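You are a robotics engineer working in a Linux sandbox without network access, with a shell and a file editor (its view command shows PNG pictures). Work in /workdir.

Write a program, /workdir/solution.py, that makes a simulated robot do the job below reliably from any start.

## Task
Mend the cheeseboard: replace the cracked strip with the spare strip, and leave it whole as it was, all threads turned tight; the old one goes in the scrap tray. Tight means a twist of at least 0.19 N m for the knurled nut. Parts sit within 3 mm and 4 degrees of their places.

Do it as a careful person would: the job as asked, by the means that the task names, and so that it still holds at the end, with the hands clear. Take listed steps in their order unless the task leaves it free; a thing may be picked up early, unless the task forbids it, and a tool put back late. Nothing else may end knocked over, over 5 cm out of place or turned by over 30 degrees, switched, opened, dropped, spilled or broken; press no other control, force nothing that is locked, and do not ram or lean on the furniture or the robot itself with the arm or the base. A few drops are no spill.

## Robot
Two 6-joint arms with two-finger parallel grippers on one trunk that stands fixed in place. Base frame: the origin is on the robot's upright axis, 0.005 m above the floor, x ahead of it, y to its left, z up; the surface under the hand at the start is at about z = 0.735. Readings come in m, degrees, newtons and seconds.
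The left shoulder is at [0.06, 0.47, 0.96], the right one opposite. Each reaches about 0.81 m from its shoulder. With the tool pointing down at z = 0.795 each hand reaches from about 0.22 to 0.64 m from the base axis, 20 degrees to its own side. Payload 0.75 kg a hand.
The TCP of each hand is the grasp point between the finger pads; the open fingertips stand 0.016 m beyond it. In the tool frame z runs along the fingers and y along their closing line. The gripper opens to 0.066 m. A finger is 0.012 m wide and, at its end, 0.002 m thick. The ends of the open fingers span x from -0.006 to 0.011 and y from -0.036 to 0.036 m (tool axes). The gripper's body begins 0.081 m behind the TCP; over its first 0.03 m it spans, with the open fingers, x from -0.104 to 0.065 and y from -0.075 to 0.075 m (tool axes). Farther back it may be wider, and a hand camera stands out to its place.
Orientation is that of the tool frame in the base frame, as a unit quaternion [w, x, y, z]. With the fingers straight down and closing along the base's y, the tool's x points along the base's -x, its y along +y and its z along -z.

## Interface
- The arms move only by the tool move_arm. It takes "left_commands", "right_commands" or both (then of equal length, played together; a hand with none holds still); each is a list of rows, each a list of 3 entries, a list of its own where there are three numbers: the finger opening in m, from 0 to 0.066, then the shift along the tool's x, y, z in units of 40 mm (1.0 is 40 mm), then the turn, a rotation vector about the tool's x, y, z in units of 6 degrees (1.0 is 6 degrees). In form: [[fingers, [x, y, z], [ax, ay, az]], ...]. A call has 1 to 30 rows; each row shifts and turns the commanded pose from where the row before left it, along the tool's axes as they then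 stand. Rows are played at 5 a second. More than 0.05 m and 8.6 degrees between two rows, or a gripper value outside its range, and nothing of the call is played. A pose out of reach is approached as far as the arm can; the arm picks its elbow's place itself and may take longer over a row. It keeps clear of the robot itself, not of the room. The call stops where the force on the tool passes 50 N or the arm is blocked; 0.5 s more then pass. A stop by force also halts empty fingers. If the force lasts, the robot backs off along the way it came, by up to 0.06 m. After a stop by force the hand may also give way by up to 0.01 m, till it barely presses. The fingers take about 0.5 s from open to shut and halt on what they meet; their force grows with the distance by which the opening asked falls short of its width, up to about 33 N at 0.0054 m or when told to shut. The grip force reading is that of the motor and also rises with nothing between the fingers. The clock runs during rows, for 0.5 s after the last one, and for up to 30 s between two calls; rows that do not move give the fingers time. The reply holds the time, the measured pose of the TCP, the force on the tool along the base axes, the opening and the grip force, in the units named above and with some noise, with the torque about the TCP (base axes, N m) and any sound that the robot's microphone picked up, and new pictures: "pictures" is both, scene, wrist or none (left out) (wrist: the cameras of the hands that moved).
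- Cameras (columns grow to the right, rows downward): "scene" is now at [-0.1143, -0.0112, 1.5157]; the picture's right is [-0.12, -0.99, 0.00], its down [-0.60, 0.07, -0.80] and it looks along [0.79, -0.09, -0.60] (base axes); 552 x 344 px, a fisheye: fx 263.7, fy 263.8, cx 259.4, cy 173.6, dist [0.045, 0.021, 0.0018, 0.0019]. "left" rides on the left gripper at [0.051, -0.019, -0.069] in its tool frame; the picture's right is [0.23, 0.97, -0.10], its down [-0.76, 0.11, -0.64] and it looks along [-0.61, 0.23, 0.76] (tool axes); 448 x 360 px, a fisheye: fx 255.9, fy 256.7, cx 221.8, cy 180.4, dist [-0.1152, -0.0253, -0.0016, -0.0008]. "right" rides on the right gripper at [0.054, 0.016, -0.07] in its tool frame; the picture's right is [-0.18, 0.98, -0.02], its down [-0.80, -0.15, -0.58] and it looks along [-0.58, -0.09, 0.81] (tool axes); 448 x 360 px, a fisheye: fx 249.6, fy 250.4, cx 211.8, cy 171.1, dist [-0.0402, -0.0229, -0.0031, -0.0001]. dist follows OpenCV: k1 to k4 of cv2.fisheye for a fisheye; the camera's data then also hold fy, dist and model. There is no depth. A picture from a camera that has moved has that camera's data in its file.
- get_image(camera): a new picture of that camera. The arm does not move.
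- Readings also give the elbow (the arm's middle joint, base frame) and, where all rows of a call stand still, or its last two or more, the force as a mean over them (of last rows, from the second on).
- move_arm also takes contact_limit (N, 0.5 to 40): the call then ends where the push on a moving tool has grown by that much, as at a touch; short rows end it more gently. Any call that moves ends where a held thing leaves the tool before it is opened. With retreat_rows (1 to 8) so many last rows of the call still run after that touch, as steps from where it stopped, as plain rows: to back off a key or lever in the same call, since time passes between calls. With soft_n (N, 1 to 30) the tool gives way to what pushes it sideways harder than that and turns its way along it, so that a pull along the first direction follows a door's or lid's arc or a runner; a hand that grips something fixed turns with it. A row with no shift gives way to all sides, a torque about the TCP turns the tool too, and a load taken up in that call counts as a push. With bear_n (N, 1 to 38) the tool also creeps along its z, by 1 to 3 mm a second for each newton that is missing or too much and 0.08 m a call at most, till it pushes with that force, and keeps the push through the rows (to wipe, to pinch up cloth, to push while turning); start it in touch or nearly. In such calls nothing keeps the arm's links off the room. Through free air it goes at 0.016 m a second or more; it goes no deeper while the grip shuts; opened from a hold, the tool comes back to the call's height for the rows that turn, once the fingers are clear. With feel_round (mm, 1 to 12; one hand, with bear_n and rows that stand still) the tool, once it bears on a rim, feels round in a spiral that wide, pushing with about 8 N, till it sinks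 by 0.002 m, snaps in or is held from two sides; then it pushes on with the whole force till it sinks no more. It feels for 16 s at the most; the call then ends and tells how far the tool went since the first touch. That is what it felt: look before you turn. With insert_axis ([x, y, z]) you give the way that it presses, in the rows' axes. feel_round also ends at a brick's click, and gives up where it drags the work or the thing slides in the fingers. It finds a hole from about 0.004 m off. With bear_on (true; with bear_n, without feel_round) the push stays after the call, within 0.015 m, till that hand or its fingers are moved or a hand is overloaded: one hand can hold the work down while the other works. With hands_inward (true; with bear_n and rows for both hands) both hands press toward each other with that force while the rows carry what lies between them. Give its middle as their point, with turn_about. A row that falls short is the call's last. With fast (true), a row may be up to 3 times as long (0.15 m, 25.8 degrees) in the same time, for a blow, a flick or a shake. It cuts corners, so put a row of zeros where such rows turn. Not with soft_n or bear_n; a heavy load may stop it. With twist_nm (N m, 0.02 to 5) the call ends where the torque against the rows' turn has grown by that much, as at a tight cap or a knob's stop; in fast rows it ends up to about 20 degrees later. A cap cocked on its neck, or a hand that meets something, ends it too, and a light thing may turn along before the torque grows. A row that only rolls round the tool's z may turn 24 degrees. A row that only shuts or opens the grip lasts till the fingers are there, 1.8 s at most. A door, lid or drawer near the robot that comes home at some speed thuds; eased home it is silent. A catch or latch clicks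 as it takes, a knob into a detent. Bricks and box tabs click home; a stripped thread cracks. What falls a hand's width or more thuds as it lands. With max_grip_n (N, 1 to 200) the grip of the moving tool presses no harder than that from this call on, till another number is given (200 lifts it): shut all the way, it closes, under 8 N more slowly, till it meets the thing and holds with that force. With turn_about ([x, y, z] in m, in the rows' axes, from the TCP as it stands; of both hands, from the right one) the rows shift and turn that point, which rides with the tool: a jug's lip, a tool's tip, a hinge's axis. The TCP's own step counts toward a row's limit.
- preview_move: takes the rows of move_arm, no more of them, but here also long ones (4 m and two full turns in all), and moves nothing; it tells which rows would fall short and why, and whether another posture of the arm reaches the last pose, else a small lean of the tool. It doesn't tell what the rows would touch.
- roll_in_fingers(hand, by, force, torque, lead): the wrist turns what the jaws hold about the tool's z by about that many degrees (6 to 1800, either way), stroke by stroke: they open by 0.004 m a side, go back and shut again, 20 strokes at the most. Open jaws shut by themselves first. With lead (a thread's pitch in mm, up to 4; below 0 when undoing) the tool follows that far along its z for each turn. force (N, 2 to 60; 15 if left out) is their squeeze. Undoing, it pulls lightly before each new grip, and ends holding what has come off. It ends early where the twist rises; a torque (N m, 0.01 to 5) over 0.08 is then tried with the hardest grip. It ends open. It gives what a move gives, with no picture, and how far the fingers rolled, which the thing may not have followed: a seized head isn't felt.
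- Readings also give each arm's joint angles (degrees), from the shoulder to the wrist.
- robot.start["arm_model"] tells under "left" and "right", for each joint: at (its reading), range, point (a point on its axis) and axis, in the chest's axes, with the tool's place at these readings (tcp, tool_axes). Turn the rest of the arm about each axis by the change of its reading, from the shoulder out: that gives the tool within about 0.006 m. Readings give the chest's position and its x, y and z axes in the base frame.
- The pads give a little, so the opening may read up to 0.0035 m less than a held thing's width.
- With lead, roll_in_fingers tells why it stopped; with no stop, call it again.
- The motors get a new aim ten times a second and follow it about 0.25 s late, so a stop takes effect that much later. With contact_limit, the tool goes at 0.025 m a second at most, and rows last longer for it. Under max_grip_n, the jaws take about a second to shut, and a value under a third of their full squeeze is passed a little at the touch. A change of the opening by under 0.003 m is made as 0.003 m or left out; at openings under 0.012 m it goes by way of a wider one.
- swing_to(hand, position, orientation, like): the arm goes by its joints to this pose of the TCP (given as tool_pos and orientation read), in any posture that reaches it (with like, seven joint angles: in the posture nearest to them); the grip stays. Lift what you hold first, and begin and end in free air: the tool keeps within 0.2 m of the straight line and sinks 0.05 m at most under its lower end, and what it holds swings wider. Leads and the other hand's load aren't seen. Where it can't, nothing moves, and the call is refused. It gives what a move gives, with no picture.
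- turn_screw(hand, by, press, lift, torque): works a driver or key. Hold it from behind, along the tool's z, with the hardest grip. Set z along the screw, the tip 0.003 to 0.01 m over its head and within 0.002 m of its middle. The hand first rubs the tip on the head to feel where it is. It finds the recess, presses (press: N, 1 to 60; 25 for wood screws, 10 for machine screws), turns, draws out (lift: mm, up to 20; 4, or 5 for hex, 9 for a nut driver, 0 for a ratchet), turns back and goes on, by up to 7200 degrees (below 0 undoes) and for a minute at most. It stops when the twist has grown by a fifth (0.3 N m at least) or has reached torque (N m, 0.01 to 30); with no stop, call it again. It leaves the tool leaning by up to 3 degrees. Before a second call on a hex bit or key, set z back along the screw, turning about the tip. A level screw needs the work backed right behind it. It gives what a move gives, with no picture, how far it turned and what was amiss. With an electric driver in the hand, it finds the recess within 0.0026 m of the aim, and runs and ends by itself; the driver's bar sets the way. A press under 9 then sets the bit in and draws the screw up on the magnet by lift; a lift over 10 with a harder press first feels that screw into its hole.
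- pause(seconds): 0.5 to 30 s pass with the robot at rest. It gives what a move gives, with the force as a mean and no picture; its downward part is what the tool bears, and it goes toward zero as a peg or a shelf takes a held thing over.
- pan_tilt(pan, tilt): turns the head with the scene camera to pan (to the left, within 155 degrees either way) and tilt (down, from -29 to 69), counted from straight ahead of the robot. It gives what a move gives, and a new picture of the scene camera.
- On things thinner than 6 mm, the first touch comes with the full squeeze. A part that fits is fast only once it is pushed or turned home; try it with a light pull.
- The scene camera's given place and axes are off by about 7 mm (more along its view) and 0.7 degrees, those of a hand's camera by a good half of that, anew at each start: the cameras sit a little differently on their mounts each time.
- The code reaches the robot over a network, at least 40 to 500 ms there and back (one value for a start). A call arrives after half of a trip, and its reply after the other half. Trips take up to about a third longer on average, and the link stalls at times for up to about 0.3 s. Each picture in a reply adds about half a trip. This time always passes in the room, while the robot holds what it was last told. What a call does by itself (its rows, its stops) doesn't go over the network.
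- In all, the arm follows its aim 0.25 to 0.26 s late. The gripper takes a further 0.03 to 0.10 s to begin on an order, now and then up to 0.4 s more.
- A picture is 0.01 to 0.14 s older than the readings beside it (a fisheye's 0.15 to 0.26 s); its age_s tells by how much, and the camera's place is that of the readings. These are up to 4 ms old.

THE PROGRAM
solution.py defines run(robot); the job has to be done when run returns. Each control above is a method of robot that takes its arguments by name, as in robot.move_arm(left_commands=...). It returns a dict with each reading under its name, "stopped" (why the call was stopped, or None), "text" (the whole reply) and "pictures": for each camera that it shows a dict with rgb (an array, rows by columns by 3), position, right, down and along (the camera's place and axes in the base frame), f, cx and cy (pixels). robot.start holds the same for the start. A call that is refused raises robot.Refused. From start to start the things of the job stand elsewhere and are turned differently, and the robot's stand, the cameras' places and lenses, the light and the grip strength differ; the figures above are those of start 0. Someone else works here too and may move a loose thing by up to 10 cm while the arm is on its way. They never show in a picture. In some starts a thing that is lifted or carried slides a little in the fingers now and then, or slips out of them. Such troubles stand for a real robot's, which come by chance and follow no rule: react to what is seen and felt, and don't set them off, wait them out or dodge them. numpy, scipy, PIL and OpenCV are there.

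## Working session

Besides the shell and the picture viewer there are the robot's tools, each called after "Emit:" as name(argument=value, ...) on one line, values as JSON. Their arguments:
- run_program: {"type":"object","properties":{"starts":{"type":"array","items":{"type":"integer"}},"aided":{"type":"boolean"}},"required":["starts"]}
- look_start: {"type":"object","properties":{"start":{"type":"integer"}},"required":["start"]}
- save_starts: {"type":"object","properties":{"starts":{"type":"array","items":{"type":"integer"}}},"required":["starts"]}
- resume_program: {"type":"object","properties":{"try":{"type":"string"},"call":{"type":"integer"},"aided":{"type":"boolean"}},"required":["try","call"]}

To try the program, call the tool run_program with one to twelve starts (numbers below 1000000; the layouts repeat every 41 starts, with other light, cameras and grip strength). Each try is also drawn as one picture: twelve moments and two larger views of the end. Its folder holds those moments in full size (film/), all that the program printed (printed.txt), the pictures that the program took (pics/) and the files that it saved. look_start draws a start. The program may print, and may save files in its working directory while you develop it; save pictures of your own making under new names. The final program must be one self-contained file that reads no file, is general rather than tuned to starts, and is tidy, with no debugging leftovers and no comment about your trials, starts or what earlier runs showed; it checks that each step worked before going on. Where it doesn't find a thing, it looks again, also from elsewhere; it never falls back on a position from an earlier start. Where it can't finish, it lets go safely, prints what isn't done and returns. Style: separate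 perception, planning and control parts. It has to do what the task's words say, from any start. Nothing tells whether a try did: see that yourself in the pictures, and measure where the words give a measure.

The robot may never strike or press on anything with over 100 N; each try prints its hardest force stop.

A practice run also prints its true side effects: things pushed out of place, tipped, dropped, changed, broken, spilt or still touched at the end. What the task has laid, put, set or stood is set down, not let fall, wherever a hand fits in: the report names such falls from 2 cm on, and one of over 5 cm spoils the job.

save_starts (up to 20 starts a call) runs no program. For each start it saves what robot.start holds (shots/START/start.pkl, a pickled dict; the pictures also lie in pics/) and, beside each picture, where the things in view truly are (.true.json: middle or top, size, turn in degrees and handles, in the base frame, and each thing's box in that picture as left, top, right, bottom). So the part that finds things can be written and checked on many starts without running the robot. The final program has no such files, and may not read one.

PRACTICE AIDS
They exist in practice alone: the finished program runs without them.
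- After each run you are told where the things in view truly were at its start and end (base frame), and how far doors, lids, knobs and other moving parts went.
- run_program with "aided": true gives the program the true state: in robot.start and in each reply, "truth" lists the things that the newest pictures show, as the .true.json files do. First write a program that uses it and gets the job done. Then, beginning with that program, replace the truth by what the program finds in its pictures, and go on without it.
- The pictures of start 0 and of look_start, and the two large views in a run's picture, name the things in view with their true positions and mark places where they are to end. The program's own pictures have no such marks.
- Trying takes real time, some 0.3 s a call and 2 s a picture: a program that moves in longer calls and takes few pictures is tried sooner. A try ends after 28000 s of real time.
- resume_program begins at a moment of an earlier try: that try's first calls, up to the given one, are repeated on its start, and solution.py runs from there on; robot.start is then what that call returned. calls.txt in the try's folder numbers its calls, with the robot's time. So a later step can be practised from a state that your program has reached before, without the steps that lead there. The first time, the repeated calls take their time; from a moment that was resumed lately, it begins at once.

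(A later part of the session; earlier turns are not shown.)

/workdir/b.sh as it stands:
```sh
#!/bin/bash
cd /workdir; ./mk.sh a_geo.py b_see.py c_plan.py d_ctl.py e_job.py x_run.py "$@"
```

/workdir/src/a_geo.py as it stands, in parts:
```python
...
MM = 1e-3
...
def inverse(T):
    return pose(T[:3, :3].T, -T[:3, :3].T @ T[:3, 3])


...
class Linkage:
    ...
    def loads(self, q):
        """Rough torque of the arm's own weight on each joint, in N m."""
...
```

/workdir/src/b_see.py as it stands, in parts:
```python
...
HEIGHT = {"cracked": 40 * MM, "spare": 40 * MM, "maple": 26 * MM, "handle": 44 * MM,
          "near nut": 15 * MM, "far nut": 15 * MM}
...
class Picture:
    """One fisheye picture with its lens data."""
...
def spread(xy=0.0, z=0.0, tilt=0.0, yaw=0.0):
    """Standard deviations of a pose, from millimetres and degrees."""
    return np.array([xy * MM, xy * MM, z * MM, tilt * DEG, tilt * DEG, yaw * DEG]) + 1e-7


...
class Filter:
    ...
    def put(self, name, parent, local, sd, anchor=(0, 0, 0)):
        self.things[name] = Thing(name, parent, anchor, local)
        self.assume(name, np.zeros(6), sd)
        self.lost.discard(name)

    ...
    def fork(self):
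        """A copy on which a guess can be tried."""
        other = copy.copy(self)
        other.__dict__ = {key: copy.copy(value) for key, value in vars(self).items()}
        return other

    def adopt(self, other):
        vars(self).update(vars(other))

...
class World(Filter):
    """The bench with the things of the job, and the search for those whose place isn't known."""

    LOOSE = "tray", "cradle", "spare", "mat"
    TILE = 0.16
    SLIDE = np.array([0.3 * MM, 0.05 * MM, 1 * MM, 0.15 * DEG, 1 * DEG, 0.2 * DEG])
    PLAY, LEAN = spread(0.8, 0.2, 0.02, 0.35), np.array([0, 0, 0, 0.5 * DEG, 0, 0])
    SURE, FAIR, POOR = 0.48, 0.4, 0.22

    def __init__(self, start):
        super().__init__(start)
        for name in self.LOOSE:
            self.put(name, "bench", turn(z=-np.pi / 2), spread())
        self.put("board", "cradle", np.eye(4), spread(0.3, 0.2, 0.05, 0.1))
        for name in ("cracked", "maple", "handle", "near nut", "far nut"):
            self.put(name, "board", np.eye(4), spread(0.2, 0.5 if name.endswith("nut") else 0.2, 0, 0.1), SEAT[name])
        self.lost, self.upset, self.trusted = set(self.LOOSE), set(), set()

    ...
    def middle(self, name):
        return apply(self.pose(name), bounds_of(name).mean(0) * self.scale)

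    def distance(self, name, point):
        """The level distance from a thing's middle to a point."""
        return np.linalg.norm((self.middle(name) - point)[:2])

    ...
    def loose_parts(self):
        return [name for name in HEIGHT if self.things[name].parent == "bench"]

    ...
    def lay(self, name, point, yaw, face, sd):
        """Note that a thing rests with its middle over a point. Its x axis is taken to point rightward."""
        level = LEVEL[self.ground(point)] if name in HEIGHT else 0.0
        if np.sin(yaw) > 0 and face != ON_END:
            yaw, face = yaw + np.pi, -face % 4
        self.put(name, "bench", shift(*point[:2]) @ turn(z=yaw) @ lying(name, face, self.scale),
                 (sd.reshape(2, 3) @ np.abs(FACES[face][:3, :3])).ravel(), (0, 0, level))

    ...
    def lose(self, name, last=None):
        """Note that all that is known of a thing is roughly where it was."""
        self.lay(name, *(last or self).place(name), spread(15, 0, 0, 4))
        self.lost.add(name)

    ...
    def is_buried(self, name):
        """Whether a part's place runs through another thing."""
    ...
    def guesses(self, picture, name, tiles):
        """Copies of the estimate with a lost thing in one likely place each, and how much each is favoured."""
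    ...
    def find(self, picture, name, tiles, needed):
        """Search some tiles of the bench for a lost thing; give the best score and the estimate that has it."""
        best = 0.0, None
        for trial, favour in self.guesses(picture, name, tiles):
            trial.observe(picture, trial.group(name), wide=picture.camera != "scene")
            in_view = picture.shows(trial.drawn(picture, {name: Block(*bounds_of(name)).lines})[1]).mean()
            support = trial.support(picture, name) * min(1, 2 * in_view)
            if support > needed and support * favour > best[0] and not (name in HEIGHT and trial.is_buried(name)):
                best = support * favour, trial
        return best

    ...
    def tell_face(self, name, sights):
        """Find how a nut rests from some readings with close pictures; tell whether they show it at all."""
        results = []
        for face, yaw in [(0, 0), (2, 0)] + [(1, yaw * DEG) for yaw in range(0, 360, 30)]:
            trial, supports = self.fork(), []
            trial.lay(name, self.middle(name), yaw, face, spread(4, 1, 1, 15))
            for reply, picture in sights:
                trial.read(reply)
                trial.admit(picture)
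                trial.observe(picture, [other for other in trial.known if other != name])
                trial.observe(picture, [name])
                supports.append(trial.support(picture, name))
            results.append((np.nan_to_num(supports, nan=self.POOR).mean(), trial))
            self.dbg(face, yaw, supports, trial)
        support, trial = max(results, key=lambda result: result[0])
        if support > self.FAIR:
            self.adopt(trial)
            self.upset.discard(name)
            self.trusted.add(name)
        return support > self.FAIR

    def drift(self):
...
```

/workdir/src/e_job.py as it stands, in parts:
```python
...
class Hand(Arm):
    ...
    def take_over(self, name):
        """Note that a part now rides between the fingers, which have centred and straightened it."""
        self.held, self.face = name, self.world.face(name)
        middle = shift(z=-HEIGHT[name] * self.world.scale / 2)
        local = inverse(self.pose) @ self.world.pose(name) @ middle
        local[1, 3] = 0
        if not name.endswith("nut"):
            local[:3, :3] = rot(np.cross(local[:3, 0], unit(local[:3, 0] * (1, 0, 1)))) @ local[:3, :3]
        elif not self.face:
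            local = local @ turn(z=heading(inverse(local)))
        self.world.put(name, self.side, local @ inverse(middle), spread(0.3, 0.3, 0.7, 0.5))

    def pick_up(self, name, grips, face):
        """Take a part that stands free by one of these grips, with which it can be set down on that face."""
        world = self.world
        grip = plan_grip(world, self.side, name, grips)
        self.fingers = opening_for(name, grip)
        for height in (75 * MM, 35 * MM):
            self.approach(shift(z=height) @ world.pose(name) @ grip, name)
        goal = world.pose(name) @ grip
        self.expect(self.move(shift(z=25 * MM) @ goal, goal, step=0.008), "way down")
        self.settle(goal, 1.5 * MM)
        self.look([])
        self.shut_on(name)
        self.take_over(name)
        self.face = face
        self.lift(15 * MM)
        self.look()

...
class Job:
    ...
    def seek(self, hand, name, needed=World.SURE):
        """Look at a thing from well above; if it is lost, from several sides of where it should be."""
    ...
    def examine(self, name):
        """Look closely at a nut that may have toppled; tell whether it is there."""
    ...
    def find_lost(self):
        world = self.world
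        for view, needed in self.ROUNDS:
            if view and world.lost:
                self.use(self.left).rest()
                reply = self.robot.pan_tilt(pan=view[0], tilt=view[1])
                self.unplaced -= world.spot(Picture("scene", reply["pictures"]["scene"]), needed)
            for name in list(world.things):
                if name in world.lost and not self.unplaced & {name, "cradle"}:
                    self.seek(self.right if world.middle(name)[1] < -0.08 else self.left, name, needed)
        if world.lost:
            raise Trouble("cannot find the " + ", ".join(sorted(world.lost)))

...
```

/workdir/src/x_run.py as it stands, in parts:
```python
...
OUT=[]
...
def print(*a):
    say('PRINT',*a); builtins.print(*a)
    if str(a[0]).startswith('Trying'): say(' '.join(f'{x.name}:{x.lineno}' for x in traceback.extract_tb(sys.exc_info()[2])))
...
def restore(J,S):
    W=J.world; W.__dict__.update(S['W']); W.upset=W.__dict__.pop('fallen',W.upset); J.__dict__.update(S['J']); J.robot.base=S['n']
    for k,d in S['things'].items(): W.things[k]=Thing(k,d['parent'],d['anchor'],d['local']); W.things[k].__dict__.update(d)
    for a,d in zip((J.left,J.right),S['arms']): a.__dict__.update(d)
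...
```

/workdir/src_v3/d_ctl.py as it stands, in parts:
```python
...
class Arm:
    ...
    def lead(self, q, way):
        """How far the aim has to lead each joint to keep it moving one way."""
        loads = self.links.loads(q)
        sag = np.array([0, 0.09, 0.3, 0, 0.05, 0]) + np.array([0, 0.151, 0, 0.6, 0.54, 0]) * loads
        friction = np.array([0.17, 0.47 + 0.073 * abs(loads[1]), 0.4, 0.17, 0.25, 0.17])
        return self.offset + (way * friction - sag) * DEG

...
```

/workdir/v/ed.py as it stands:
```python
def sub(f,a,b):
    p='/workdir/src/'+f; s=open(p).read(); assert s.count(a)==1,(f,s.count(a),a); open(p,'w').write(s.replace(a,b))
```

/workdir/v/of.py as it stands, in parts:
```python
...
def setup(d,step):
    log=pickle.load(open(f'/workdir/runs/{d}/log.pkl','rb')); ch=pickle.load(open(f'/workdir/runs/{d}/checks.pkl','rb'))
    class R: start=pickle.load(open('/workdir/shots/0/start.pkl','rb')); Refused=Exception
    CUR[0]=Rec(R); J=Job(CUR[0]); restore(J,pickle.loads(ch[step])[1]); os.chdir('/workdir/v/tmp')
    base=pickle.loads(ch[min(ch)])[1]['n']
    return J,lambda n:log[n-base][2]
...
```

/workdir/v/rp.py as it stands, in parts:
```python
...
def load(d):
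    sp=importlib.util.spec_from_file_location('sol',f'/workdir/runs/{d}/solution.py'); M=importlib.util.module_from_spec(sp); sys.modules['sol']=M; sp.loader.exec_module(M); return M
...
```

```bash
cd /workdir; cat src/a_geo.py src/d_ctl.py; cat src/x_run.py src/x_e10.py
```

```text
"""Mend the cheeseboard: swap the cracked strip for the spare and tighten both nuts.

The file has five parts: geometry, perception, planning, control and the job itself.
Lengths are in metres and angles in radians unless a name says otherwise.
"""

import copy
import functools
import itertools

import cv2
import numpy as np
from scipy.spatial import cKDTree
from scipy.spatial.transform import Rotation

MM = 1e-3
DEG = np.pi / 180


class Trouble(Exception):
    """A step could not be done or could not be confirmed."""


# ======================================================================================
# Geometry
# ======================================================================================

def unit(v):
    v = np.asarray(v, float)
    return v / (np.linalg.norm(v, axis=-1, keepdims=True) + 1e-12)


def rot(vector):
    return cv2.Rodrigues(np.array(vector, float))[0]


def rotvec(R):
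    return Rotation.from_matrix(R[:3, :3]).as_rotvec()


def pose(R=np.eye(3), p=(0, 0, 0)):
    T = np.eye(4)
    T[:3, :3], T[:3, 3] = R[:3, :3], p
    return T


def shift(x=0.0, y=0.0, z=0.0):
    return pose(p=(x, y, z))


def turn(x=0.0, y=0.0, z=0.0):
    return pose(rot((x, y, z)))


def nudge(twist):
    return pose(rot(twist[3:]), twist[:3])


def inverse(T):
    return pose(T[:3, :3].T, -T[:3, :3].T @ T[:3, 3])


def apply(T, points):
    return np.asarray(points) @ T[:3, :3].T + T[:3, 3]


def heading(T):
    return np.arctan2(T[1, 0], T[0, 0])


def wrap(angle, period=2 * np.pi):
    return (angle + period / 2) % period - period / 2


def between(A, B, share):
    w = rotvec(A[:3, :3].T @ B[:3, :3])
    return pose(A[:3, :3] @ rot(w * share), A[:3, 3] + share * (B[:3, 3] - A[:3, 3]))


def apart(A, B):
    """Distance and angle between two poses."""
    D = inverse(A) @ B
    return np.linalg.norm(D[:3, 3]), np.linalg.norm(rotvec(D))


def read_pose(reply, side):
    w, x, y, z = reply[side + "_orientation"]
    return pose(Rotation.from_quat([x, y, z, w]).as_matrix(), reply[side + "_tool_pos"])


class Linkage:
    """An arm as swing, shoulder, elbow, forearm roll, wrist bend and tool roll."""

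    LOW = np.array([-174.5, -90, 3.5, -174.5, 7, -174.5]) * DEG
    HIGH = np.array([174.5, 81, 165, 174.5, 125.5, 174.5]) * DEG
    EASE = np.array([7, 6, 13.5, 7, 7, 5.5]) * DEG

    def __init__(self, start, side):
        model = start["arm_model"][side]
        joints = np.array([model["point"][i] for i in (1, 3, 5)] + [model["tcp"]])
        self.shoulder = joints[0] + start["chest position"]
        self.upper, self.fore, self.hand = np.linalg.norm(np.diff(joints, axis=0), axis=1)

    def frames(self, q):
        elbow = shift(*self.shoulder) @ turn(z=q[0]) @ turn(y=q[1]) @ shift(z=self.upper)
        wrist = elbow @ turn(y=q[2]) @ shift(z=self.fore) @ turn(z=q[3])
        return elbow, wrist, wrist @ turn(y=q[4]) @ shift(z=self.hand) @ turn(z=q[5])

    def forward(self, q):
        return self.frames(q)[2]

    def solve(self, T):
        """Joint angles with the elbow up and the wrist bent forward."""
        w = T[:3, 3] - self.hand * T[:3, 2] - self.shoulder
        a, b = self.upper, self.fore
        elbow = np.arccos(np.clip((w @ w - a * a - b * b) / (2 * a * b), -1, 1))
        lift = np.arctan2(np.hypot(w[0], w[1]), w[2]) - np.arctan2(b * np.sin(elbow), a + b * np.cos(elbow))
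        swing = np.arctan2(w[1], w[0])
        R = (turn(z=swing) @ turn(y=lift + elbow))[:3, :3].T @ T[:3, :3]
        return np.array([swing, lift, elbow, np.arctan2(R[1, 2], R[0, 2]),
                         np.arccos(np.clip(R[2, 2], -1, 1)), np.arctan2(R[2, 1], -R[2, 0])])

    def leeway(self, q):
        """How far each joint is from the nearer end of its range."""
        return np.minimum(q - self.LOW, self.HIGH - q)

    def loads(self, q):
        """Rough torque of the arm's own weight on each joint, in N m."""
        elbow, wrist, tool = self.frames(q)
        s, e, w = self.shoulder, elbow[:3, 3], wrist[:3, 3]
        hand = 9 * 0.08 * tool[:3, 2]
        fore = hand + 14 * (w - e)
        upper = fore + 25 * (e - s)
        axes = elbow[:3, 1], elbow[:3, 1], wrist[:3, 2], wrist[:3, 1]
        return np.array([0, *(a[1] * m[0] - a[0] * m[1] for a, m in zip(axes, (upper, fore, hand, hand))), 0])
from c_plan import *


# ======================================================================================
# Control
# ======================================================================================

class Arm:
    """Moves one tool to true poses, making up for the friction in each joint."""

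    def __init__(self, robot, world, side):
        self.robot, self.world, self.side = robot, world, side
        self.links = world.links[side]
        self.reply = robot.start
        self.command = read_pose(robot.start, side)
        self.fingers = 0.066
        self.offset = np.zeros(6)
        self.adrift = True

    @property
    def q(self):
        return self.world.q[self.side]

    @property
    def pose(self):
        return self.world.pose(self.side)

    @property
    def opening(self):
        return self.world.opening[self.side]

    def lead(self, q, way):
        """How far the aim has to lead each joint to keep it moving one way."""
        loads = self.links.loads(q)
        sag = np.array([0, 0.09, 0.3, 0, 0.05, 0]) + np.array([0, 0.151, 0, 0.6, 0.54, 0]) * loads
        friction = np.array([0.17, 0.47 + 0.073 * abs(loads[1]), 0.4, 0.17, 0.25, 0.17])
        return self.offset + (way * friction - sag) * DEG

    def play(self, commands, **options):
        """Send commanded poses as rows of move_arm; tell whether they ran without a stop."""
        aims = [self.command]
        for goal in commands:
            distance, angle = apart(aims[-1], goal)
            count = int(max(distance / 0.048, angle / (8.4 * DEG)) / (3 if options.get("fast") else 1)) + 1
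            aims += [between(aims[-1], goal, (k + 1) / count) for k in range(count)]
        for first in range(0, len(aims) - 1, 30):
            some = aims[first:first + 31]
            steps = [inverse(a) @ b for a, b in zip(some, some[1:])]
            rows = [[float(self.fingers), (step[:3, 3] / 0.04).round(7).tolist(),
                     (rotvec(step) / (6 * DEG)).round(7).tolist()] for step in steps]
            self.reply = self.robot.move_arm(**{self.side + "_commands": rows}, **options)
            self.command = some[-1]
            self.world.read(self.reply)
            if self.reply["stopped"] or "out of reach" in self.reply["text"]:
                self.command, self.adrift = self.links.forward(self.q), True
            if self.reply["stopped"]:
                return False
        return True

    def anchor(self):
        """Set the commanded pose afresh. Rows only add to it, and the robot shifts it at stops and touches."""
        command = self.links.forward(np.clip(self.q + self.lead(self.q, 0), self.links.LOW, self.links.HIGH))
        x, y, z, w = Rotation.from_matrix(command[:3, :3]).as_quat().tolist()
        try:
            self.reply = self.robot.swing_to(hand=self.side, position=command[:3, 3].tolist(),
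                                             orientation=[w, x, y, z], like=self.reply[self.side + "_joint angles"])
        except self.robot.Refused:
            return
        self.world.read(self.reply)
        self.command, self.adrift = command, bool(self.reply["stopped"])

    def track(self, path, learn=0.7, **options):
        """Lead the joints through a list of joint readings."""
        if self.adrift:
            self.anchor()
        commands, aim, at, way = [], self.links.solve(self.command), self.q, np.zeros(6)
        for q in path:
            moving = np.abs(q - at) > 0.03 * DEG
            way = np.where(moving, np.sign(q - at), way)
            at = np.where(moving | (way * (q - at) > 0), q, at)
            aim = np.where(way != 0, at + self.lead(q, way), aim)
            commands.append(self.links.forward(np.clip(aim, self.links.LOW, self.links.HIGH)))
        for command in commands[::-1]:
            distance, angle = apart(command, commands[-1])
            if distance > 15 * MM or angle > 0.3 * DEG:
                break
            command[:3, :3] = commands[-1][:3, :3]
        done = self.play(commands, **options)
        if done and not self.adrift:
            self.offset = np.clip(self.offset + learn * np.abs(way) * (at - self.q), -2.5 * DEG, 2.5 * DEG)
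        return done

    def move(self, *goals, step=0.025, **options):
        return self.track(plan_line(self.world, self.side, self.pose, goals, step), **options)

    def hop(self, goal, learn):
        target, *above = (self.world.joints_for(self.side, shift(z=z * MM) @ goal) for z in (0, 12, 8, 5, 2.5))
        way = np.where(target - above[0] > -0.05 * DEG, 1, -1)
        self.track([above[0] - 0.4 * DEG * way] * 2 + [above[0] - 0.15 * DEG * way, *above, target], learn)

    def slide(self, *steps, **options):
        return self.play([shift(*step) @ self.command for step in steps], **options)

    def grip(self, opening, **options):
        self.fingers = opening
        self.play([self.command], **options)
from e_job import *
import sys, pickle, traceback, copy, base64, zlib, time
np.set_printoptions(precision=2,suppress=True,linewidth=220)
CHECK=None
OUT=[]
def say(*a): OUT.append(' '.join(f'{x:.2f}' if isinstance(x,float) else str(x) for x in a))
def v6(T): return np.r_[T[:3,3]*1000,rotvec(T)/DEG]
class Rec:
    def __init__(s,robot):
        s._r=robot; s.start=robot.start; s.Refused=robot.Refused; s.log=[('start',{},robot.start)]; s.base=0
    @property
    def n(s): return s.base+len(s.log)-1
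    def __getattr__(s,n):
        def f(**k):
            r=getattr(s._r,n)(**k); s.log.append((n,k,r))
            if r.get('stopped'): say('   STOP',s.n,r['stopped'])
            ex=[l for l in r['text'].split('\n') if not l.startswith(('left_','right_','chest','head','clock','taken','left joints allow','right joints allow'))]
            if any(ex): say('   TEXT',s.n,ex)
            return r
        return f
def overlay(W,pic,k=2):
    im=cv2.resize(pic.rgb[...,::-1],None,fx=k,fy=k,interpolation=cv2.INTER_CUBIC)
    o=W.outline(pic,W.known) if W.known else {}
    for j,(n,rows) in enumerate(o.items()):
        if len(rows):
            for u in W.drawn(pic,{n:rows})[1]: cv2.circle(im,tuple(int(round(a*16)) for a in (u+.5)*k-.5),16,[(0,255,0),(255,255,0),(255,0,255),(0,255,255)][j%4],-1,cv2.LINE_AA,4)
    return im
TN={'cradle':'board cradle','board':'rod strip','cracked':'cracked strip','spare':'spare strip','maple':'maple board strip','handle':'handle strip','near nut':'knurled nut','far nut':'knurled nut','mat':'repair parts board','tray':'scrap tray'}
def true_of(W,r,name):
    c=[t for t in r.get('truth') or [] if t['name']==TN[name] and 'centre' in t]
    p=W.pose(name)[:3,3]
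    return min(c,key=lambda t:np.linalg.norm(p-t['centre'])) if c else None
def note(self,*a):
    r=self.reply; s=self.side; say(self.robot.n,*a,'| F',r[s+'_wrist_force'],r[s+'_ft_torque'],'w',round(r[s+'_grip_width']*1000,1))
Hand.note=note
_take=World.take_in; CUR=[None]
def take_in(W,p,held,target=None):
    R=CUR[0]; r=R.log[-1][2]; n=R.n; t0=time.process_time()
    try: return _take(W,p,held,target)
    finally:
        dt=time.process_time()-t0
        sup=[(k,W.support(p,k)) for k in W.known if W.things[k].parent not in('board','cradle')]
        say(n,'t',round(r['clock']),f'look{p.camera[0]} {dt:.1f}s',target or '',' '.join(f'{k[:6]}:{v:.2f}' for k,v in sup if v==v),'| hold %s'%v6(inverse(W.pose(held))@W.pose(p.camera)@shift(*PINCH)@turn(x=np.pi)) if held else '')
        ex=[]
        for k in W.things:
            t=true_of(W,r,k)
            if t and k in HEIGHT:
                d=(W.middle(k)-t['centre'])/MM
                if np.abs(d).max()>9 or t['tilt']>1 or k==held: ex.append(f"{k} d{d.round()} tilt{t['tilt']} yaw{t['yaw']}")
        if ex: say('      truth',*ex)
        cv2.imwrite(f'o{n:03d}.jpg',overlay(W,p))
World.take_in=take_in
_find=World.find
def find(W,p,name,*a_,**k):
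    a=W.middle(name); sc,T=_find(W,p,name,*a_,**k); V=T or W
    cv2.imwrite(f'o{CUR[0].n:03d}.jpg',overlay(V,p))
    say('   find',p.camera,name,bool(T),'moved',((V.middle(name)-a)/MM).round(),'yaw %.0f face %d'%(V.place(name)[1]/DEG,V.face(name)),'support %.2f'%V.support(p,name) if T else '','scale %.3f'%V.scale); return sc,T
World.find=find
import builtins
def print(*a):
    say('PRINT',*a); builtins.print(*a)
    if str(a[0]).startswith('Trying'): say(' '.join(f'{x.name}:{x.lineno}' for x in traceback.extract_tb(sys.exc_info()[2])))
EV=[]; DEPTH_=[0]
def _rec(cls,name,args):
    f=getattr(cls,name)
    def g(s,*a,**k):
        if not DEPTH_[0] and CUR[0] is not None: EV.append((CUR[0].n,name,args(s,*a,**k)))
        DEPTH_[0]+=1
        try: return f(s,*a,**k)
        finally: DEPTH_[0]-=1
    setattr(cls,name,g)
_rec(World,'take_in',lambda s,p,h,t=None:(p.camera,h,t)); _rec(World,'search',lambda s,p,t,n:(p.camera,None,t)); _rec(World,'spot',lambda s,p,n:()); _rec(World,'lay',lambda s,n,*a:(n,)); _rec(World,'lose',lambda s,n:(n,))
_rec(World,'put_on_rods',lambda s,n,rise=None:(n,None if rise is None else rise-s.off_seat(n)[2])); _rec(Hand,'take_over',lambda s,n:(n,s.side))
def state(J):
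    W=J.world
    return dict(W={k:v for k,v in W.__dict__.items() if k not in('things','links')},things={k:{a:b for a,b in t.__dict__.items() if a!='solids'} for k,t in W.things.items()},
      arms=[{k:v for k,v in a.__dict__.items() if k not in('robot','world','links','reply')} for a in (J.left,J.right)],J={k:v for k,v in J.__dict__.items() if k not in('robot','world','left','right')},n=J.robot.n)
def restore(J,S):
    W=J.world; W.__dict__.update(S['W']); W.upset=W.__dict__.pop('fallen',W.upset); J.__dict__.update(S['J']); J.robot.base=S['n']
    for k,d in S['things'].items(): W.things[k]=Thing(k,d['parent'],d['anchor'],d['local']); W.things[k].__dict__.update(d)
    for a,d in zip((J.left,J.right),S['arms']): a.__dict__.update(d)
def experiment(J,i): return False
def run(robot):
    R=CUR[0]=Rec(robot)
    if CHECK: R.start={**R.start,**pickle.loads(zlib.decompress(base64.b64decode(START0)))}
    J=Job(R); first=0; checks={}
    try:
        if CHECK:
            first,S=pickle.loads(zlib.decompress(base64.b64decode(CHECK))); restore(J,S)
        for i,(f,*a) in enumerate(J.steps()):
            if i<first: continue
            checks[i]=pickle.dumps((i,state(J))); say('=== step',i,f.__name__,*a,'call',R.n,'t',R.log[-1][2].get('clock'))
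            if experiment(J,i): break
            J.attempt(f,*a)
        else: J.withdraw()
        print('end',R.n)
    except Exception: say(traceback.format_exc()); print('step',i,traceback.format_exc().split('\n')[-2])
    finally:
        pickle.dump(R.log,open('log.pkl','wb')); pickle.dump(EV,open('events.pkl','wb')); pickle.dump(checks,open('checks.pkl','wb')); open('out.txt','w').write('\n'.join(OUT)+'\n')
World.dbg=lambda W,f,y,s,T:say('   face',f,round(y/DEG),np.array(s),float(np.nanmean(s)))
from x_run import *
_rg=righting_grip
def flip(J,name,key,face,nextkey):
    """take with the righting grip of face key, set down on face"""
    global righting_grip
    W=J.world; W.trusted|=set(HEIGHT)
    for _ in range(2):
        g=[_rg(name,key,W.scale)]
        if key==2 and W.face(name)==3:
            t=W.things[name]; W.put(name,'bench',t.local@nudge(W[name])@turn(z=np.pi),spread(1,1,.5,.5),t.anchor)
        if 'nut' in name and not W.face(name): g=[turn(z=a*DEG)@g[0] for a in range(0,360,30)]
        if possible(lambda:plan_grip(W,'left',name,g)): break
        J.set_aside(name)
    J.left.pick_up(name,g,face)
    if 'nut' in name and key==1:
        h=J.left.hold; W.put(name,'left',inverse(turn(z=heading(_rg(name,1,W.scale))-heading(h))@h),spread(.3,.3,.7,.5))
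    righting_grip=lambda n,f,s:_rg(n,nextkey,s)
    try: J.park()
    finally: righting_grip=_rg
    say('FLIPPED',name,W.face(name),true_of(W,J.left.reply,name))
def views(J,name):
    W=J.world; J.left.fingers=WIDE_OPEN
    for v in list(plan_views(W,'left',W.middle(name)))[:2]: J.left.approach(v)
def experiment(J,i):
    if i==6:
        J.use(J.left)
        flip(J,'handle',4,4,1); flip(J,'handle',1,1,1)
        flip(J,'near nut',1,1,1)
        flip(J,'far nut',1,1,2); flip(J,'far nut',2,2,2)
        W=J.world; J.left.rest()
        for n in ('handle','near nut','far nut'): W.lay(n,W.middle(n)+(.02,-.02,0),-np.pi/2,0,spread(1,.7,.3,.7))
        say('TOPPLED',J.robot.n); return False
    if i==7:
        for n in ('near nut','far nut','handle'):
            say('FETCH',n); J.attempt(J.fetch,n); say('GOT',true_of(J.world,J.left.reply,n)); J.park()
    return True
_steps=Job.steps
Job.steps=lambda s:[(f,a) if i!=6 else (str,a) for i,(f,a) in enumerate(_steps(s))]
```

```bash
cd /workdir; grep -H "PRINT Trying" runs/0{0,1,2}*/out.txt | sed 's/runs.//; s/.out.txt:PRINT Trying again, as//' | head -60; cat mock.py | head -120; cat mockall.sh
```

```text
022_start4 the handle slipped out.
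022_start5 things keep moving under the right hand.
022_start5 the tray is not where it was.
022_start5 the tray is not where it was.
022_start5 the maple slipped out.
022_start76 the tray is not where it was.
022_start76 the tray is not where it was.
022_start76 the tray is not where it was.
022_start76 the tray is not where it was.
022_start76 the tray is not where it was.
022_start9 there is no room for the maple.
022_start9 there is no room for the maple.
022_start9 there is no room for the maple.
022_start9 there is no room for the maple.
022_start9 there is no room for the maple.
023_start41 the fingers did not shut on the far nut.
023_start41 the cradle is not seen in its place.
023_start41 the fingers did not shut on the far nut.
023_start41 the fingers did not shut on the far nut.
023_start41 the fingers did not shut on the far nut.
023_start51 the left arm cannot follow a path.
023_start51 the left arm cannot follow a path.
023_start51 the left arm cannot follow a path.
023_start51 the left arm cannot follow a path.
023_start51 the left arm cannot follow a path.
023_start52 the maple is not seen in its place.
023_start76 the cradle is not seen in its place.
023_start76 the fingers did not shut on the handle.
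023_start76 the fingers did not shut on the handle.
023_start76 the fingers did not shut on the handle.
023_start76 the left arm cannot follow a path.
023_start77 the cradle is not seen in its place.
023_start78 the left hand has no clear way.
023_start78 the left hand has no clear way.
023_start78 the left hand has no clear way.
023_start78 the left hand has no clear way.
023_start78 the left hand has no clear way.
023_start9 the cracked slipped out.
023_start9 there is no room for the cracked.
023_start9 there is no room for the cracked.
023_start9 there is no room for the cracked.
023_start9 there is no room for the cracked.
025_start41 the cracked slipped out.
025_start41 the handle jams on the rods.
025_start41 the far nut does not catch the thread.
025_start41 the far nut does not catch the thread.
025_start41 the left arm cannot follow a path.
025_start45 the fingers did not shut on the far nut.
025_start45 the fingers did not shut on the far nut.
025_start45 the fingers did not shut on the far nut.
025_start45 the fingers did not shut on the far nut.
025_start45 the fingers did not shut on the far nut.
025_start51 the maple is not seen in its place.
025_start61 the cradle is not seen in its place.
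025_start61 the left hand was stopped in its way down.
025_start61 the left hand was stopped in its way down.
025_start61 the left hand was stopped in its way down.
025_start61 the left hand was stopped in its way down.
025_start62 the far nut is not seen in its place.
025_start65 the maple is not seen in its place.
"""kinematic dry run: reach and planning on all layouts"""
import sys; sys.path.insert(0,'src')
import x_run
from x_run import *
from truth import things
class Fake:
    Refused=Exception
    def __init__(s,k):
        s.start=pickle.load(open(f'shots/{k}/start.pkl','rb')); T=things(k)
        names={t['name']:t for t in T if 'centre' in t}
        if 'repair parts board' not in names:
            sp=names['spare strip']; y=sp['yaw']*DEG; sc=sp['size'][0]/.22
            T.append(dict(name='repair parts board',centre=[sp['centre'][0]+.09*sc*np.sin(y),sp['centre'][1]-.09*sc*np.cos(y),0],yaw=sp['yaw']))
        if 'board cradle' not in names:
            r=names['rod strip']; T.append(dict(name='board cradle',centre=r['centre'],yaw=r['yaw'],foot_top_z=[r['foot_top_z'][0]-.014]))
        s.start['truth']=T; s.T={a:read_pose(s.start,a) for a in('left','right')}; s.r=dict(s.start); s.r['text']=''
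    def swing_to(s,**k): return s.r
    def move_arm(s,**k):
        for a in s.T:
            for f,d,w in k.get(a+'_commands',[]):
                s.T[a]=s.T[a]@pose(rot(np.array(w)*6*DEG),np.array(d)*.04); s.r['clock']+=.2
                s.r[a+'_grip_width']=max(f,WID[0])
            x,y,z,w=Rotation.from_matrix(s.T[a][:3,:3]).as_quat(); s.r[a+'_orientation']=[w,x,y,z]; s.r[a+'_tool_pos']=s.T[a][:3,:3+1][:,3].copy()
        s.r['clock']+=.8
        return s.r
def truth_find(J):
    W=J.world; tr={t['name']:t for t in J.robot.start['truth'] if 'centre' in t}
    W.assume('scale',[tr['handle strip']['size'][0]/.22],[.01]); W.assume('bench',[tr['board cradle']['foot_top_z'][0]],[.003])
    for n in W.LOOSE: t=tr[TN[n]]; W.lay(n,np.array(t['centre']),t['yaw']*DEG,0,spread())
    J.unplaced=set()
import os; TOPPLE=os.environ.get('TOPPLE'); WID=[.0225]; _so=Hand.shut_on
def so(s,n):
    WID[0]=size_of(n)[np.abs(inverse(s.world.pose(n))@s.pose)[:3,1].argmax()]*s.world.scale-.001; _so(s,n)
Hand.shut_on=so
Arm.lead=lambda s,q,w:np.zeros(6)
Hand.look=lambda s,*a,**k:None
def off(s,name):
    p=s.pose; s.move(shift(z=.014)@p); t=sys._getframe(1).f_code.co_name=='unscrew'
    if not t: s.move(p)
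    return t
Fitter.comes_off=off
def sd(s,st):
    s.grip_nut(st,st.last); s.sweep(st,st.first,twist_nm=1); s.draw_tight(st); s.world.put_on_rods(st.name); s.grip(OPEN); s.lift(.025); INFO.append(f'[{st.tilt/DEG:.0f},{st.span/DEG:.0f}]'); return 1.
Fitter.screw_down=sd
Hand.lower=lambda s,gap:s.move(shift(z=-gap)@s.pose)
import c_plan,e_job
e_job.print=lambda *a:None
_r=c_plan.roomiest
def rr(world,name,options,ground,enough):
    rest,grips=_r(world,name,options,ground,enough)
    c=clearance(apply(rest,np.vstack([part_points(world,name)]+[apply(g,hand_points(OPEN)) for _,g in grips])),obstacles(world,(name,ground,'bench')))
    e=f'{name[:2]}({rest[0,3]:.2f},{rest[1,3]:.2f}){c*1000:.0f}'
    if (len(options)>100 or c<.01) and e not in INFO: INFO.append(e)
    return rest,grips
c_plan.roomiest=rr
if __name__=='__main__':
  for k in map(int,sys.argv[1:]):
    INFO=[]; R=Rec(Fake(k)); J=Job(R); t=time.time(); truth_find(J); f=truth_find; a=''
    try:
        J.use(J.left).rest()
        for n in J.world.LOOSE: J.seek(J.right if n=='tray' else J.left,n); INFO.append(str(len(list(plan_views(J.world,'right' if n=='tray' else 'left',J.world.middle(n))))))
        g=fitting_grips(J.world,'spare')[0]; INFO.append('t%.0f %s'%(np.arccos(-g[2,2])/DEG,(apply(inverse(g),np.array([-ROD_X,0,ROD_TOP-.124])*J.world.scale)[::2]/MM).round()))
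        for i,(f,*a) in enumerate(J.steps()):
            if TOPPLE and 'fit' in f.__name__ and a[0] in TOPPLE.split(','):
                rs=np.random.default_rng(k+i); W=J.world; n=a[0]; nut='nut' in n
                W.lay(n,W.middle(n),rs.uniform(0,6.3) if nut else W.place(n)[1]+rs.normal()*.1,int(rs.choice([1,2,3] if nut else [1,3])),spread()); INFO.append(f'<{W.face(n)}>')
            f(*a)
        J.withdraw(); res='ok'
    except Trouble as e: res=f'FAIL {f.__name__} {a} {e} '+' '.join(f'{x.name}:{x.lineno}' for x in traceback.extract_tb(e.__traceback__)[2:])
    print(k,res,round(R._r.r['clock']),R.n,f'{time.time()-t:.0f}s',*INFO); sys.stdout.flush()
export OMP_NUM_THREADS=1; python3 mock.py $(seq 0 19) > v/m1.txt 2>&1 & python3 mock.py $(seq 20 39) > v/m2.txt 2>&1; wait; cat v/m1.txt v/m2.txt > v/m.txt; grep -c ' ok ' v/m.txt; grep -v ' ok ' v/m.txt
```

```bash
cd /workdir; grep -H "slipped out" runs/*/out.txt | sed 's/runs.//; s/.out.txt:PRINT Trying again, as//' | head -30; ls runs | wc -l; ls runs | tail -50 | tr '\n' ' '
```

```text
017_start5/out.txt:    raise Trouble(f"the {name} slipped out")
017_start5/out.txt:<run_path>.Trouble: the near nut slipped out
022_start4 the handle slipped out.
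022_start5 the maple slipped out.
023_start9 the cracked slipped out.
025_start41 the cracked slipped out.
025_start9 the cracked slipped out.
025_start9 the far nut slipped out.
027_start65 the handle slipped out.
027_start9 the far nut slipped out.
027_start9 the cracked slipped out.
028_start106 the near nut slipped out.
89
022_start9 023_start41 023_start51 023_start52 023_start54 023_start56 023_start60 023_start63 023_start68 023_start76 023_start77 023_start78 023_start9 024_start1 025_start41 025_start45 025_start49 025_start51 025_start61 025_start62 025_start65 025_start74 025_start76 025_start78 025_start80 025_start9 026_start1 026_start2 026_start3 027_start41 027_start45 027_start61 027_start65 027_start74 027_start76 027_start78 027_start9 028_start102 028_start106 028_start115 028_start117 028_start118 028_start119 028_start82 028_start91 029_start118 030_start118 031_start82 032_start118 033_start118 
```

```bash
cd /workdir; cat src/x_e11.py; cat v/of.py; cat v/fs.py; cat ck.sh; cat v/sh.sh; ls runs/033_start118 | head
```

```text
from x_run import *
_rg=righting_grip
def flip(J,name,key,face,nextkey):
    """take with the righting grip of face key, set down on face"""
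    global righting_grip
    W=J.world; W.trusted|=set(HEIGHT)
    for _ in range(2):
        g=[_rg(name,key,W.scale)]
        if key==2 and W.face(name)==3:
            t=W.things[name]; W.put(name,'bench',t.local@nudge(W[name])@turn(z=np.pi),spread(1,1,.5,.5),t.anchor)
        if 'nut' in name and not W.face(name): g=[turn(z=a*DEG)@g[0] for a in range(0,360,30)]
        if possible(lambda:plan_grip(W,'left',name,g)): break
        J.set_aside(name)
    J.left.pick_up(name,g,face)
    if 'nut' in name and key==1:
        h=J.left.hold; W.put(name,'left',inverse(turn(z=heading(_rg(name,1,W.scale))-heading(h))@h),spread(.3,.3,.7,.5))
    righting_grip=lambda n,f,s:_rg(n,nextkey,s)
    try: J.park()
    finally: righting_grip=_rg
    say('FLIPPED',name,W.face(name),true_of(W,J.left.reply,name))
def ex(J,n):
    W=J.world; keep=W.fork(); say('EXAMINE',n,W.face(n),J.robot.n); S=pickle.dumps(state(J)); a=len(J.robot.log)
    J.examine(n); say('RESULT',W.face(n),true_of(W,J.left.reply,n)); DATA.append((n,S,[r for f,k,r in J.robot.log[a:] if r['pictures']])); pickle.dump(DATA,open('faces.pkl','wb'))
    W.adopt(keep); W.read(J.left.reply)
DATA=[]
def experiment(J,i):
    J.use(J.left); n='far nut'; ex(J,n); flip(J,n,1,1,2); ex(J,n); flip(J,n,2,2,2); ex(J,n)
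    global plan_parking
    def plan_parking(world,name,grip,face):
        grips=[('left',grip)]+[('left',righting_grip(name,face,world.scale))]*(face==1)
        return roomiest(world,name,[(shift(x,y)@world.pose('bench')@turn(z=a*DEG)@lying(name,face,world.scale),grips) for x in(.34,.31,.28) for y in(.2,.15,.1,.05) for a in range(0,360,30)],None,.016)[0]
    n='near nut'; J.set_aside(n); ex(J,n); flip(J,n,1,1,2); ex(J,n); flip(J,n,2,2,2); ex(J,n)
    return True
"""offline: state of RUN at a step, then a search in the picture of a call"""
import sys,os,pickle,time; sys.path.insert(0,'/workdir/src')
import x_run; from x_run import *
def setup(d,step):
    log=pickle.load(open(f'/workdir/runs/{d}/log.pkl','rb')); ch=pickle.load(open(f'/workdir/runs/{d}/checks.pkl','rb'))
    class R: start=pickle.load(open('/workdir/shots/0/start.pkl','rb')); Refused=Exception
    CUR[0]=Rec(R); J=Job(CUR[0]); restore(J,pickle.loads(ch[step])[1]); os.chdir('/workdir/v/tmp')
    base=pickle.loads(ch[min(ch)])[1]['n']
    return J,lambda n:log[n-base][2]
if __name__=='__main__':
    J,rep=setup('028_start82',7)
    for n in (451,454):
        W=J.world.fork(); W.lose('maple'); W.upset.add('maple'); W.read(rep(n)); t=time.time(); OUT.clear()
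        print(W.search(Picture('left',rep(n)['pictures']['left']),'maple',.48),time.time()-t); builtins.print('\n'.join(OUT[:-1]))
import sys,re
def show(lines):
    side=[]
    for l in lines:
        l=l.strip()
        if l.startswith('face 1'): side.append((float(l.split()[-1]),l))
        elif l.startswith(('face','EXAM')): print(l,end=' | ')
        elif l.startswith('RESULT'): print(max(side)[1] if side else '',l[:9],re.findall(r"'tilt': \d+",l)); side=[]
if __name__=='__main__': show(open(f'/workdir/runs/{sys.argv[1]}/out.txt'))
#!/bin/bash
# ck.sh RUN step : write src/x_ck.py with the job's state at that step
python3 -c "
import pickle,zlib,base64
c=pickle.load(open('/workdir/runs/$1/checks.pkl','rb'))[$2]; print('call',pickle.loads(c)[1]['n'])
s=pickle.load(open('/workdir/runs/028_start118/log.pkl','rb'))[0][2]
s={k:s[k] for k in('arm_model','chest position','pictures')}
for p in s['pictures'].values(): p['rgb']=p['rgb'][:30,:30]*0
z=lambda b:base64.b64encode(zlib.compress(b)).decode()
open('/workdir/src/x_ck.py','w').write('CHECK=%r\nSTART0=%r\n'%(z(c),z(pickle.dumps(s))))"
#!/bin/bash
grep -v '^ *File\|^    [a-zA-Z~]\|^       *[~^]\|truth\| aim \| down ' /workdir/runs/$1/out.txt | sed -E "s/(tray|cradle|cracke|spare|mat):[-0-9.]+ ?//g; s/ t [0-9]+ lookl [0-9.]+s//; s/  +/ /g; s/'size': [^]]*\], //; s/scale .*//" | cut -c1-${2:-130}
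calls.txt
checks.pkl
events.pkl
faces.pkl
film
film.png
log.pkl
o350.jpg
o353.jpg
o356.jpg
```

```bash
cd /workdir; cat > v/ff.py <<'E'
import sys; sys.path.insert(0,'/workdir/v')
from of import *
D=pickle.load(open('/workdir/runs/033_start118/faces.pkl','rb'))
J,_=setup('028_start118',6)
for k in map(int,sys.argv[1:]):
  n,S,reps=D[k]
  for d in ((0,0),(.03,0),(0,.03),(-.03,0),(0,-.03),(.008,.008)):
    restore(J,pickle.loads(S)); W=J.world; W.lay(n,W.middle(n)+(*d,0),0,0,spread(1,1,1,1)); OUT.clear(); t=time.time()
    a=W.middle(n)
    ok=W.tell_face(n,[(r,Picture('left',r['pictures']['left'])) for r in reps])
    sc=[float(l.split()[-1]) for l in OUT]
    builtins.print(k,d,ok,sc[0],sc[1],max(sc[2:]),((W.middle(n)-a)/MM).round(),round(time.time()-t))
E
export OMP_NUM_THREADS=1; (python3 v/ff.py 0 1 2 > v/f1.txt 2>&1 & python3 v/ff.py 3 4 5 > v/f2.txt 2>&1; wait); cat v/f1.txt v/f2.txt | head -50
```

```text
0 (0, 0) True 0.72 0.18 0.27 [ 1. -0.  1.] 17
0 (0.03, 0) False 0.02 0.03 0.08 [0. 0. 0.] 19
0 (0, 0.03) False 0.17 0.15 0.08 [0. 0. 0.] 19
0 (-0.03, 0) False 0.06 0.01 0.09 [0. 0. 0.] 18
0 (0, -0.03) False 0.1 0.03 0.09 [0. 0. 0.] 17
0 (0.008, 0.008) True 0.72 0.36 0.16 [-7. -8.  1.] 17
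1 (0, 0) True 0.13 0.12 0.5 [0. 0. 6.] 15
1 (0.03, 0) False -0.0 0.09 0.05 [0. 0. 0.] 14
1 (0, 0.03) False 0.02 0.07 0.16 [0. 0. 0.] 14
1 (-0.03, 0) False 0.02 -0.01 0.12 [0. 0. 0.] 16
1 (0, -0.03) False 0.26 0.0 0.09 [0. 0. 0.] 16
1 (0.008, 0.008) True 0.13 0.13 0.5 [-8. -8.  6.] 14
2 (0, 0) True 0.55 0.57 0.19 [-1.  1.  1.] 15
2 (0.03, 0) False 0.02 0.07 0.13 [0. 0. 0.] 15
2 (0, 0.03) False 0.04 0.06 0.1 [0. 0. 0.] 17
2 (-0.03, 0) True 0.03 0.54 0.18 [29.  0.  1.] 16
2 (0, -0.03) False -0.01 0.01 0.17 [0. 0. 0.] 16
2 (0.008, 0.008) True 0.55 0.57 0.18 [-9. -7.  1.] 16
3 (0, 0) True 0.61 0.33 0.2 [ 0. -0. -0.] 14
3 (0.03, 0) False 0.06 0.04 0.04 [0. 0. 0.] 16
3 (0, 0.03) False 0.08 0.07 0.14 [0. 0. 0.] 15
3 (-0.03, 0) False 0.03 0.03 0.08 [0. 0. 0.] 17
3 (0, -0.03) False 0.04 0.03 0.2 [0. 0. 0.] 16
3 (0.008, 0.008) True 0.61 0.29 0.15 [-7. -8.  0.] 14
4 (0, 0) True 0.13 0.18 0.55 [0. 1. 6.] 13
4 (0.03, 0) False 0.08 0.18 0.13 [0. 0. 0.] 13
4 (0, 0.03) False 0.1 0.03 0.12 [0. 0. 0.] 12
4 (-0.03, 0) False 0.07 0.04 0.11 [0. 0. 0.] 12
4 (0, -0.03) False 0.04 0.03 0.15 [0. 0. 0.] 11
4 (0.008, 0.008) True 0.13 0.18 0.55 [-8. -7.  6.] 12
5 (0, 0) True 0.31 0.52 0.24 [1. 2. 1.] 14
5 (0.03, 0) False 0.02 0.04 0.03 [0. 0. 0.] 15
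5 (0, 0.03) False 0.06 0.21 0.15 [0. 0. 0.] 13
5 (-0.03, 0) False 0.03 0.02 0.06 [0. 0. 0.] 15
5 (0, -0.03) False 0.03 0.09 0.24 [0. 0. 0.] 16
5 (0.008, 0.008) True 0.14 0.52 0.17 [-7. -6.  1.] 14
```

```bash
cd /workdir; cat > v/e1.py <<'E'
import sys; sys.path.insert(0,'/workdir/v')
from ed import sub
sub('b_see.py','''            results.append((np.nan_to_num(supports, nan=self.POOR).mean(), trial))
            self.dbg(face, yaw, supports, trial)
        support, trial = max(results, key=lambda result: result[0])
        if support > self.FAIR:
            self.adopt(trial)
            self.upset.discard(name)
            self.trusted.add(name)
        return support > self.FAIR
''','''            results.append((np.nan_to_num(supports, nan=self.POOR).mean(), face, trial))
            self.dbg(face, yaw, supports, trial)
        support, _, trial = max(results, key=lambda result: result[0] + 0.1 * (result[1] == 2))
        if support < self.LEAST:
            self.mistaken.append(self.middle(name))
            return False
        self.adopt(trial)
        self.upset.discard(name)
        self.trusted.add(name)
        return True
''')
sub('b_see.py','''        """Find how a nut rests from some readings with close pictures; tell whether they show it at all."""''',
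'''        """Find how a nut rests from some readings with close pictures; tell whether they show it at all.

        A nut that is upside down also has the edges of an upright one, so that face is given a lead.
        """''')
sub('b_see.py','''    SURE, FAIR, POOR = 0.48, 0.4, 0.22''','''    SURE, FAIR, LEAST, POOR = 0.48, 0.4, 0.34, 0.22''')
sub('b_see.py','''        self.lost, self.upset, self.trusted = set(self.LOOSE), set(), set()''','''        self.lost, self.upset, self.trusted, self.mistaken = set(self.LOOSE), set(), set(), []''')
sub('b_see.py','''        best = 0.0, None
        for trial, favour in self.guesses(picture, name, tiles):''','''        best, nut = (0.0, None), name.endswith("nut")
        for trial, favour in self.guesses(picture, name, tiles):''')
sub('b_see.py','''            if support > needed and support * favour > best[0] and not (name in HEIGHT and trial.is_buried(name)):
                best = support * favour, trial''','''            if nut and any(trial.distance(name, point) < 8 * MM for point in self.mistaken):
                continue
            if support > needed - 0.08 * nut and support * favour > best[0] and not (name in HEIGHT and trial.is_buried(name)):
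                best = support * favour, trial''')
sub('e_job.py','''            for name in list(world.things):
                if name in world.lost and not self.unplaced & {name, "cradle"}:
                    self.seek(self.right if world.middle(name)[1] < -0.08 else self.left, name, needed)
''','''            before = world.fork()
            for name in list(world.things):
                if name in world.lost and not self.unplaced & {name, "cradle"}:
                    self.seek(self.right if world.middle(name)[1] < -0.08 else self.left, name, needed)
            for name in world.loose_parts():
                if name.endswith("nut") and name in world.upset - world.lost and not self.left.held and not self.examine(name):
                    world.lose(name, before)
''')
sub('e_job.py','''        world = self.world
        for view, needed in self.ROUNDS:''','''        world = self.world
        world.mistaken.clear()
        for view, needed in self.ROUNDS:''')
sub('e_job.py','''        self.world.put(name, self.side, local @ inverse(middle), spread(0.3, 0.3, 0.7, 0.5))
''','''        self.world.put(name, self.side, local @ inverse(middle), spread(0.3, 0.3, 0.7, 0.5))
        self.world.upset.discard(name)
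''')
E
grep -c "mistaken" src/b_see.py; python3 v/e1.py; grep -c mistaken src/b_see.py; ./ck.sh 028_start118 6; ./b.sh x_ck.py x_e10.py
```

```text
0
3
call 331
```

```bash
cd /workdir; (bash mockall.sh > v/mall.txt 2>&1 &) ; sleep 5; echo started
```

```text
started
```

Emit:
resume_program(try="028_start118", call=331, aided=true)

```text
start 118: the program ran to its end; ended at 4144 s after 2137 calls; force stops 0; side effects: striped nut1 is still touched; picture: runs/034_start118/film.png
truly, at the start (base frame, m): rod strip middle [0.482, 0.09, 0.841], turned -94.0 degrees; padauk board strip middle [0.482, 0.09, 0.783], turned -94.0 degrees; maple board strip middle [0.482, 0.09, 0.803], turned -94.0 degrees; spare strip middle [0.56, 0.381, 0.762], turned -94.0 degrees; maple board strip middle [0.482, 0.09, 0.869], turned -94.0 degrees; handle strip middle [0.482, 0.09, 0.904], turned -94.0 degrees; knurled nut middle [0.487, 0.165, 0.933], turned -94.0 degrees; knurled nut middle [0.478, 0.016, 0.933], turned -94.0 degrees; cracked strip middle [0.482, 0.09, 0.836], turned -94.0 degrees; scrap tray top [0.333, -0.21, 0.737], turned -100.0 degrees; scrap tray middle [0.333, -0.21, 0.753], turned -100.0 degrees; board cradle middle [0.482, 0.09, 0.75], turned -94.0 degrees
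truly, at the end (base frame, m): rod strip middle [0.483, 0.091, 0.841], turned -94.0 degrees; padauk board strip middle [0.482, 0.091, 0.783], turned -93.0 degrees; maple board strip middle [0.482, 0.091, 0.803], turned -94.0 degrees; spare strip middle [0.563, 0.38, 0.762], turned -94.0 degrees; maple board strip middle [0.408, 0.364, 0.755], turned -94.0 degrees; handle strip middle [0.48, 0.361, 0.753], turned -94.0 degrees; knurled nut middle [0.452, 0.498, 0.764], turned 70.0 degrees; knurled nut middle [0.506, 0.499, 0.749], turned 64.0 degrees; cracked strip middle [0.336, -0.209, 0.757], turned -101.0 degrees; scrap tray top [0.333, -0.21, 0.737], turned -100.0 degrees; repair parts board middle [0.474, 0.386, 0.74], turned -94.0 degrees; finishing pyramid middle [0.545, 0.764, 0.893], turned 136.0 degrees; scrap tray middle [0.333, -0.21, 0.753], turned -100.0 degrees; oiled cherry cheese board middle [0.42, 0.899, 0.68], turned 86.0 degrees; board cradle middle [0.482, 0.09, 0.75], turned -94.0 degrees; workshop drawing middle [0.364, 0.924, 0.873], its own corners [[0.446, 0.825, 0.873], [0.43, 1.035, 0.873], [0.283, 1.023, 0.873], [0.299, 0.814, 0.873]], 100% lying open
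Trying again, as the handle is not seen in its place.
Trying again, as the handle is not seen in its place.
Trying again, as the handle is not seen in its place.
Trying again, as the handle cannot be taken.
Trying again, as the handle cannot be taken.
Trying again, as the handle cannot be taken.
Trying again, as the handle cannot be taken.
Trying again, as the handle cannot be taken.
Trying again, as the handle cannot be taken.
step 7 <run_path>.Trouble: the handle cannot be taken
```

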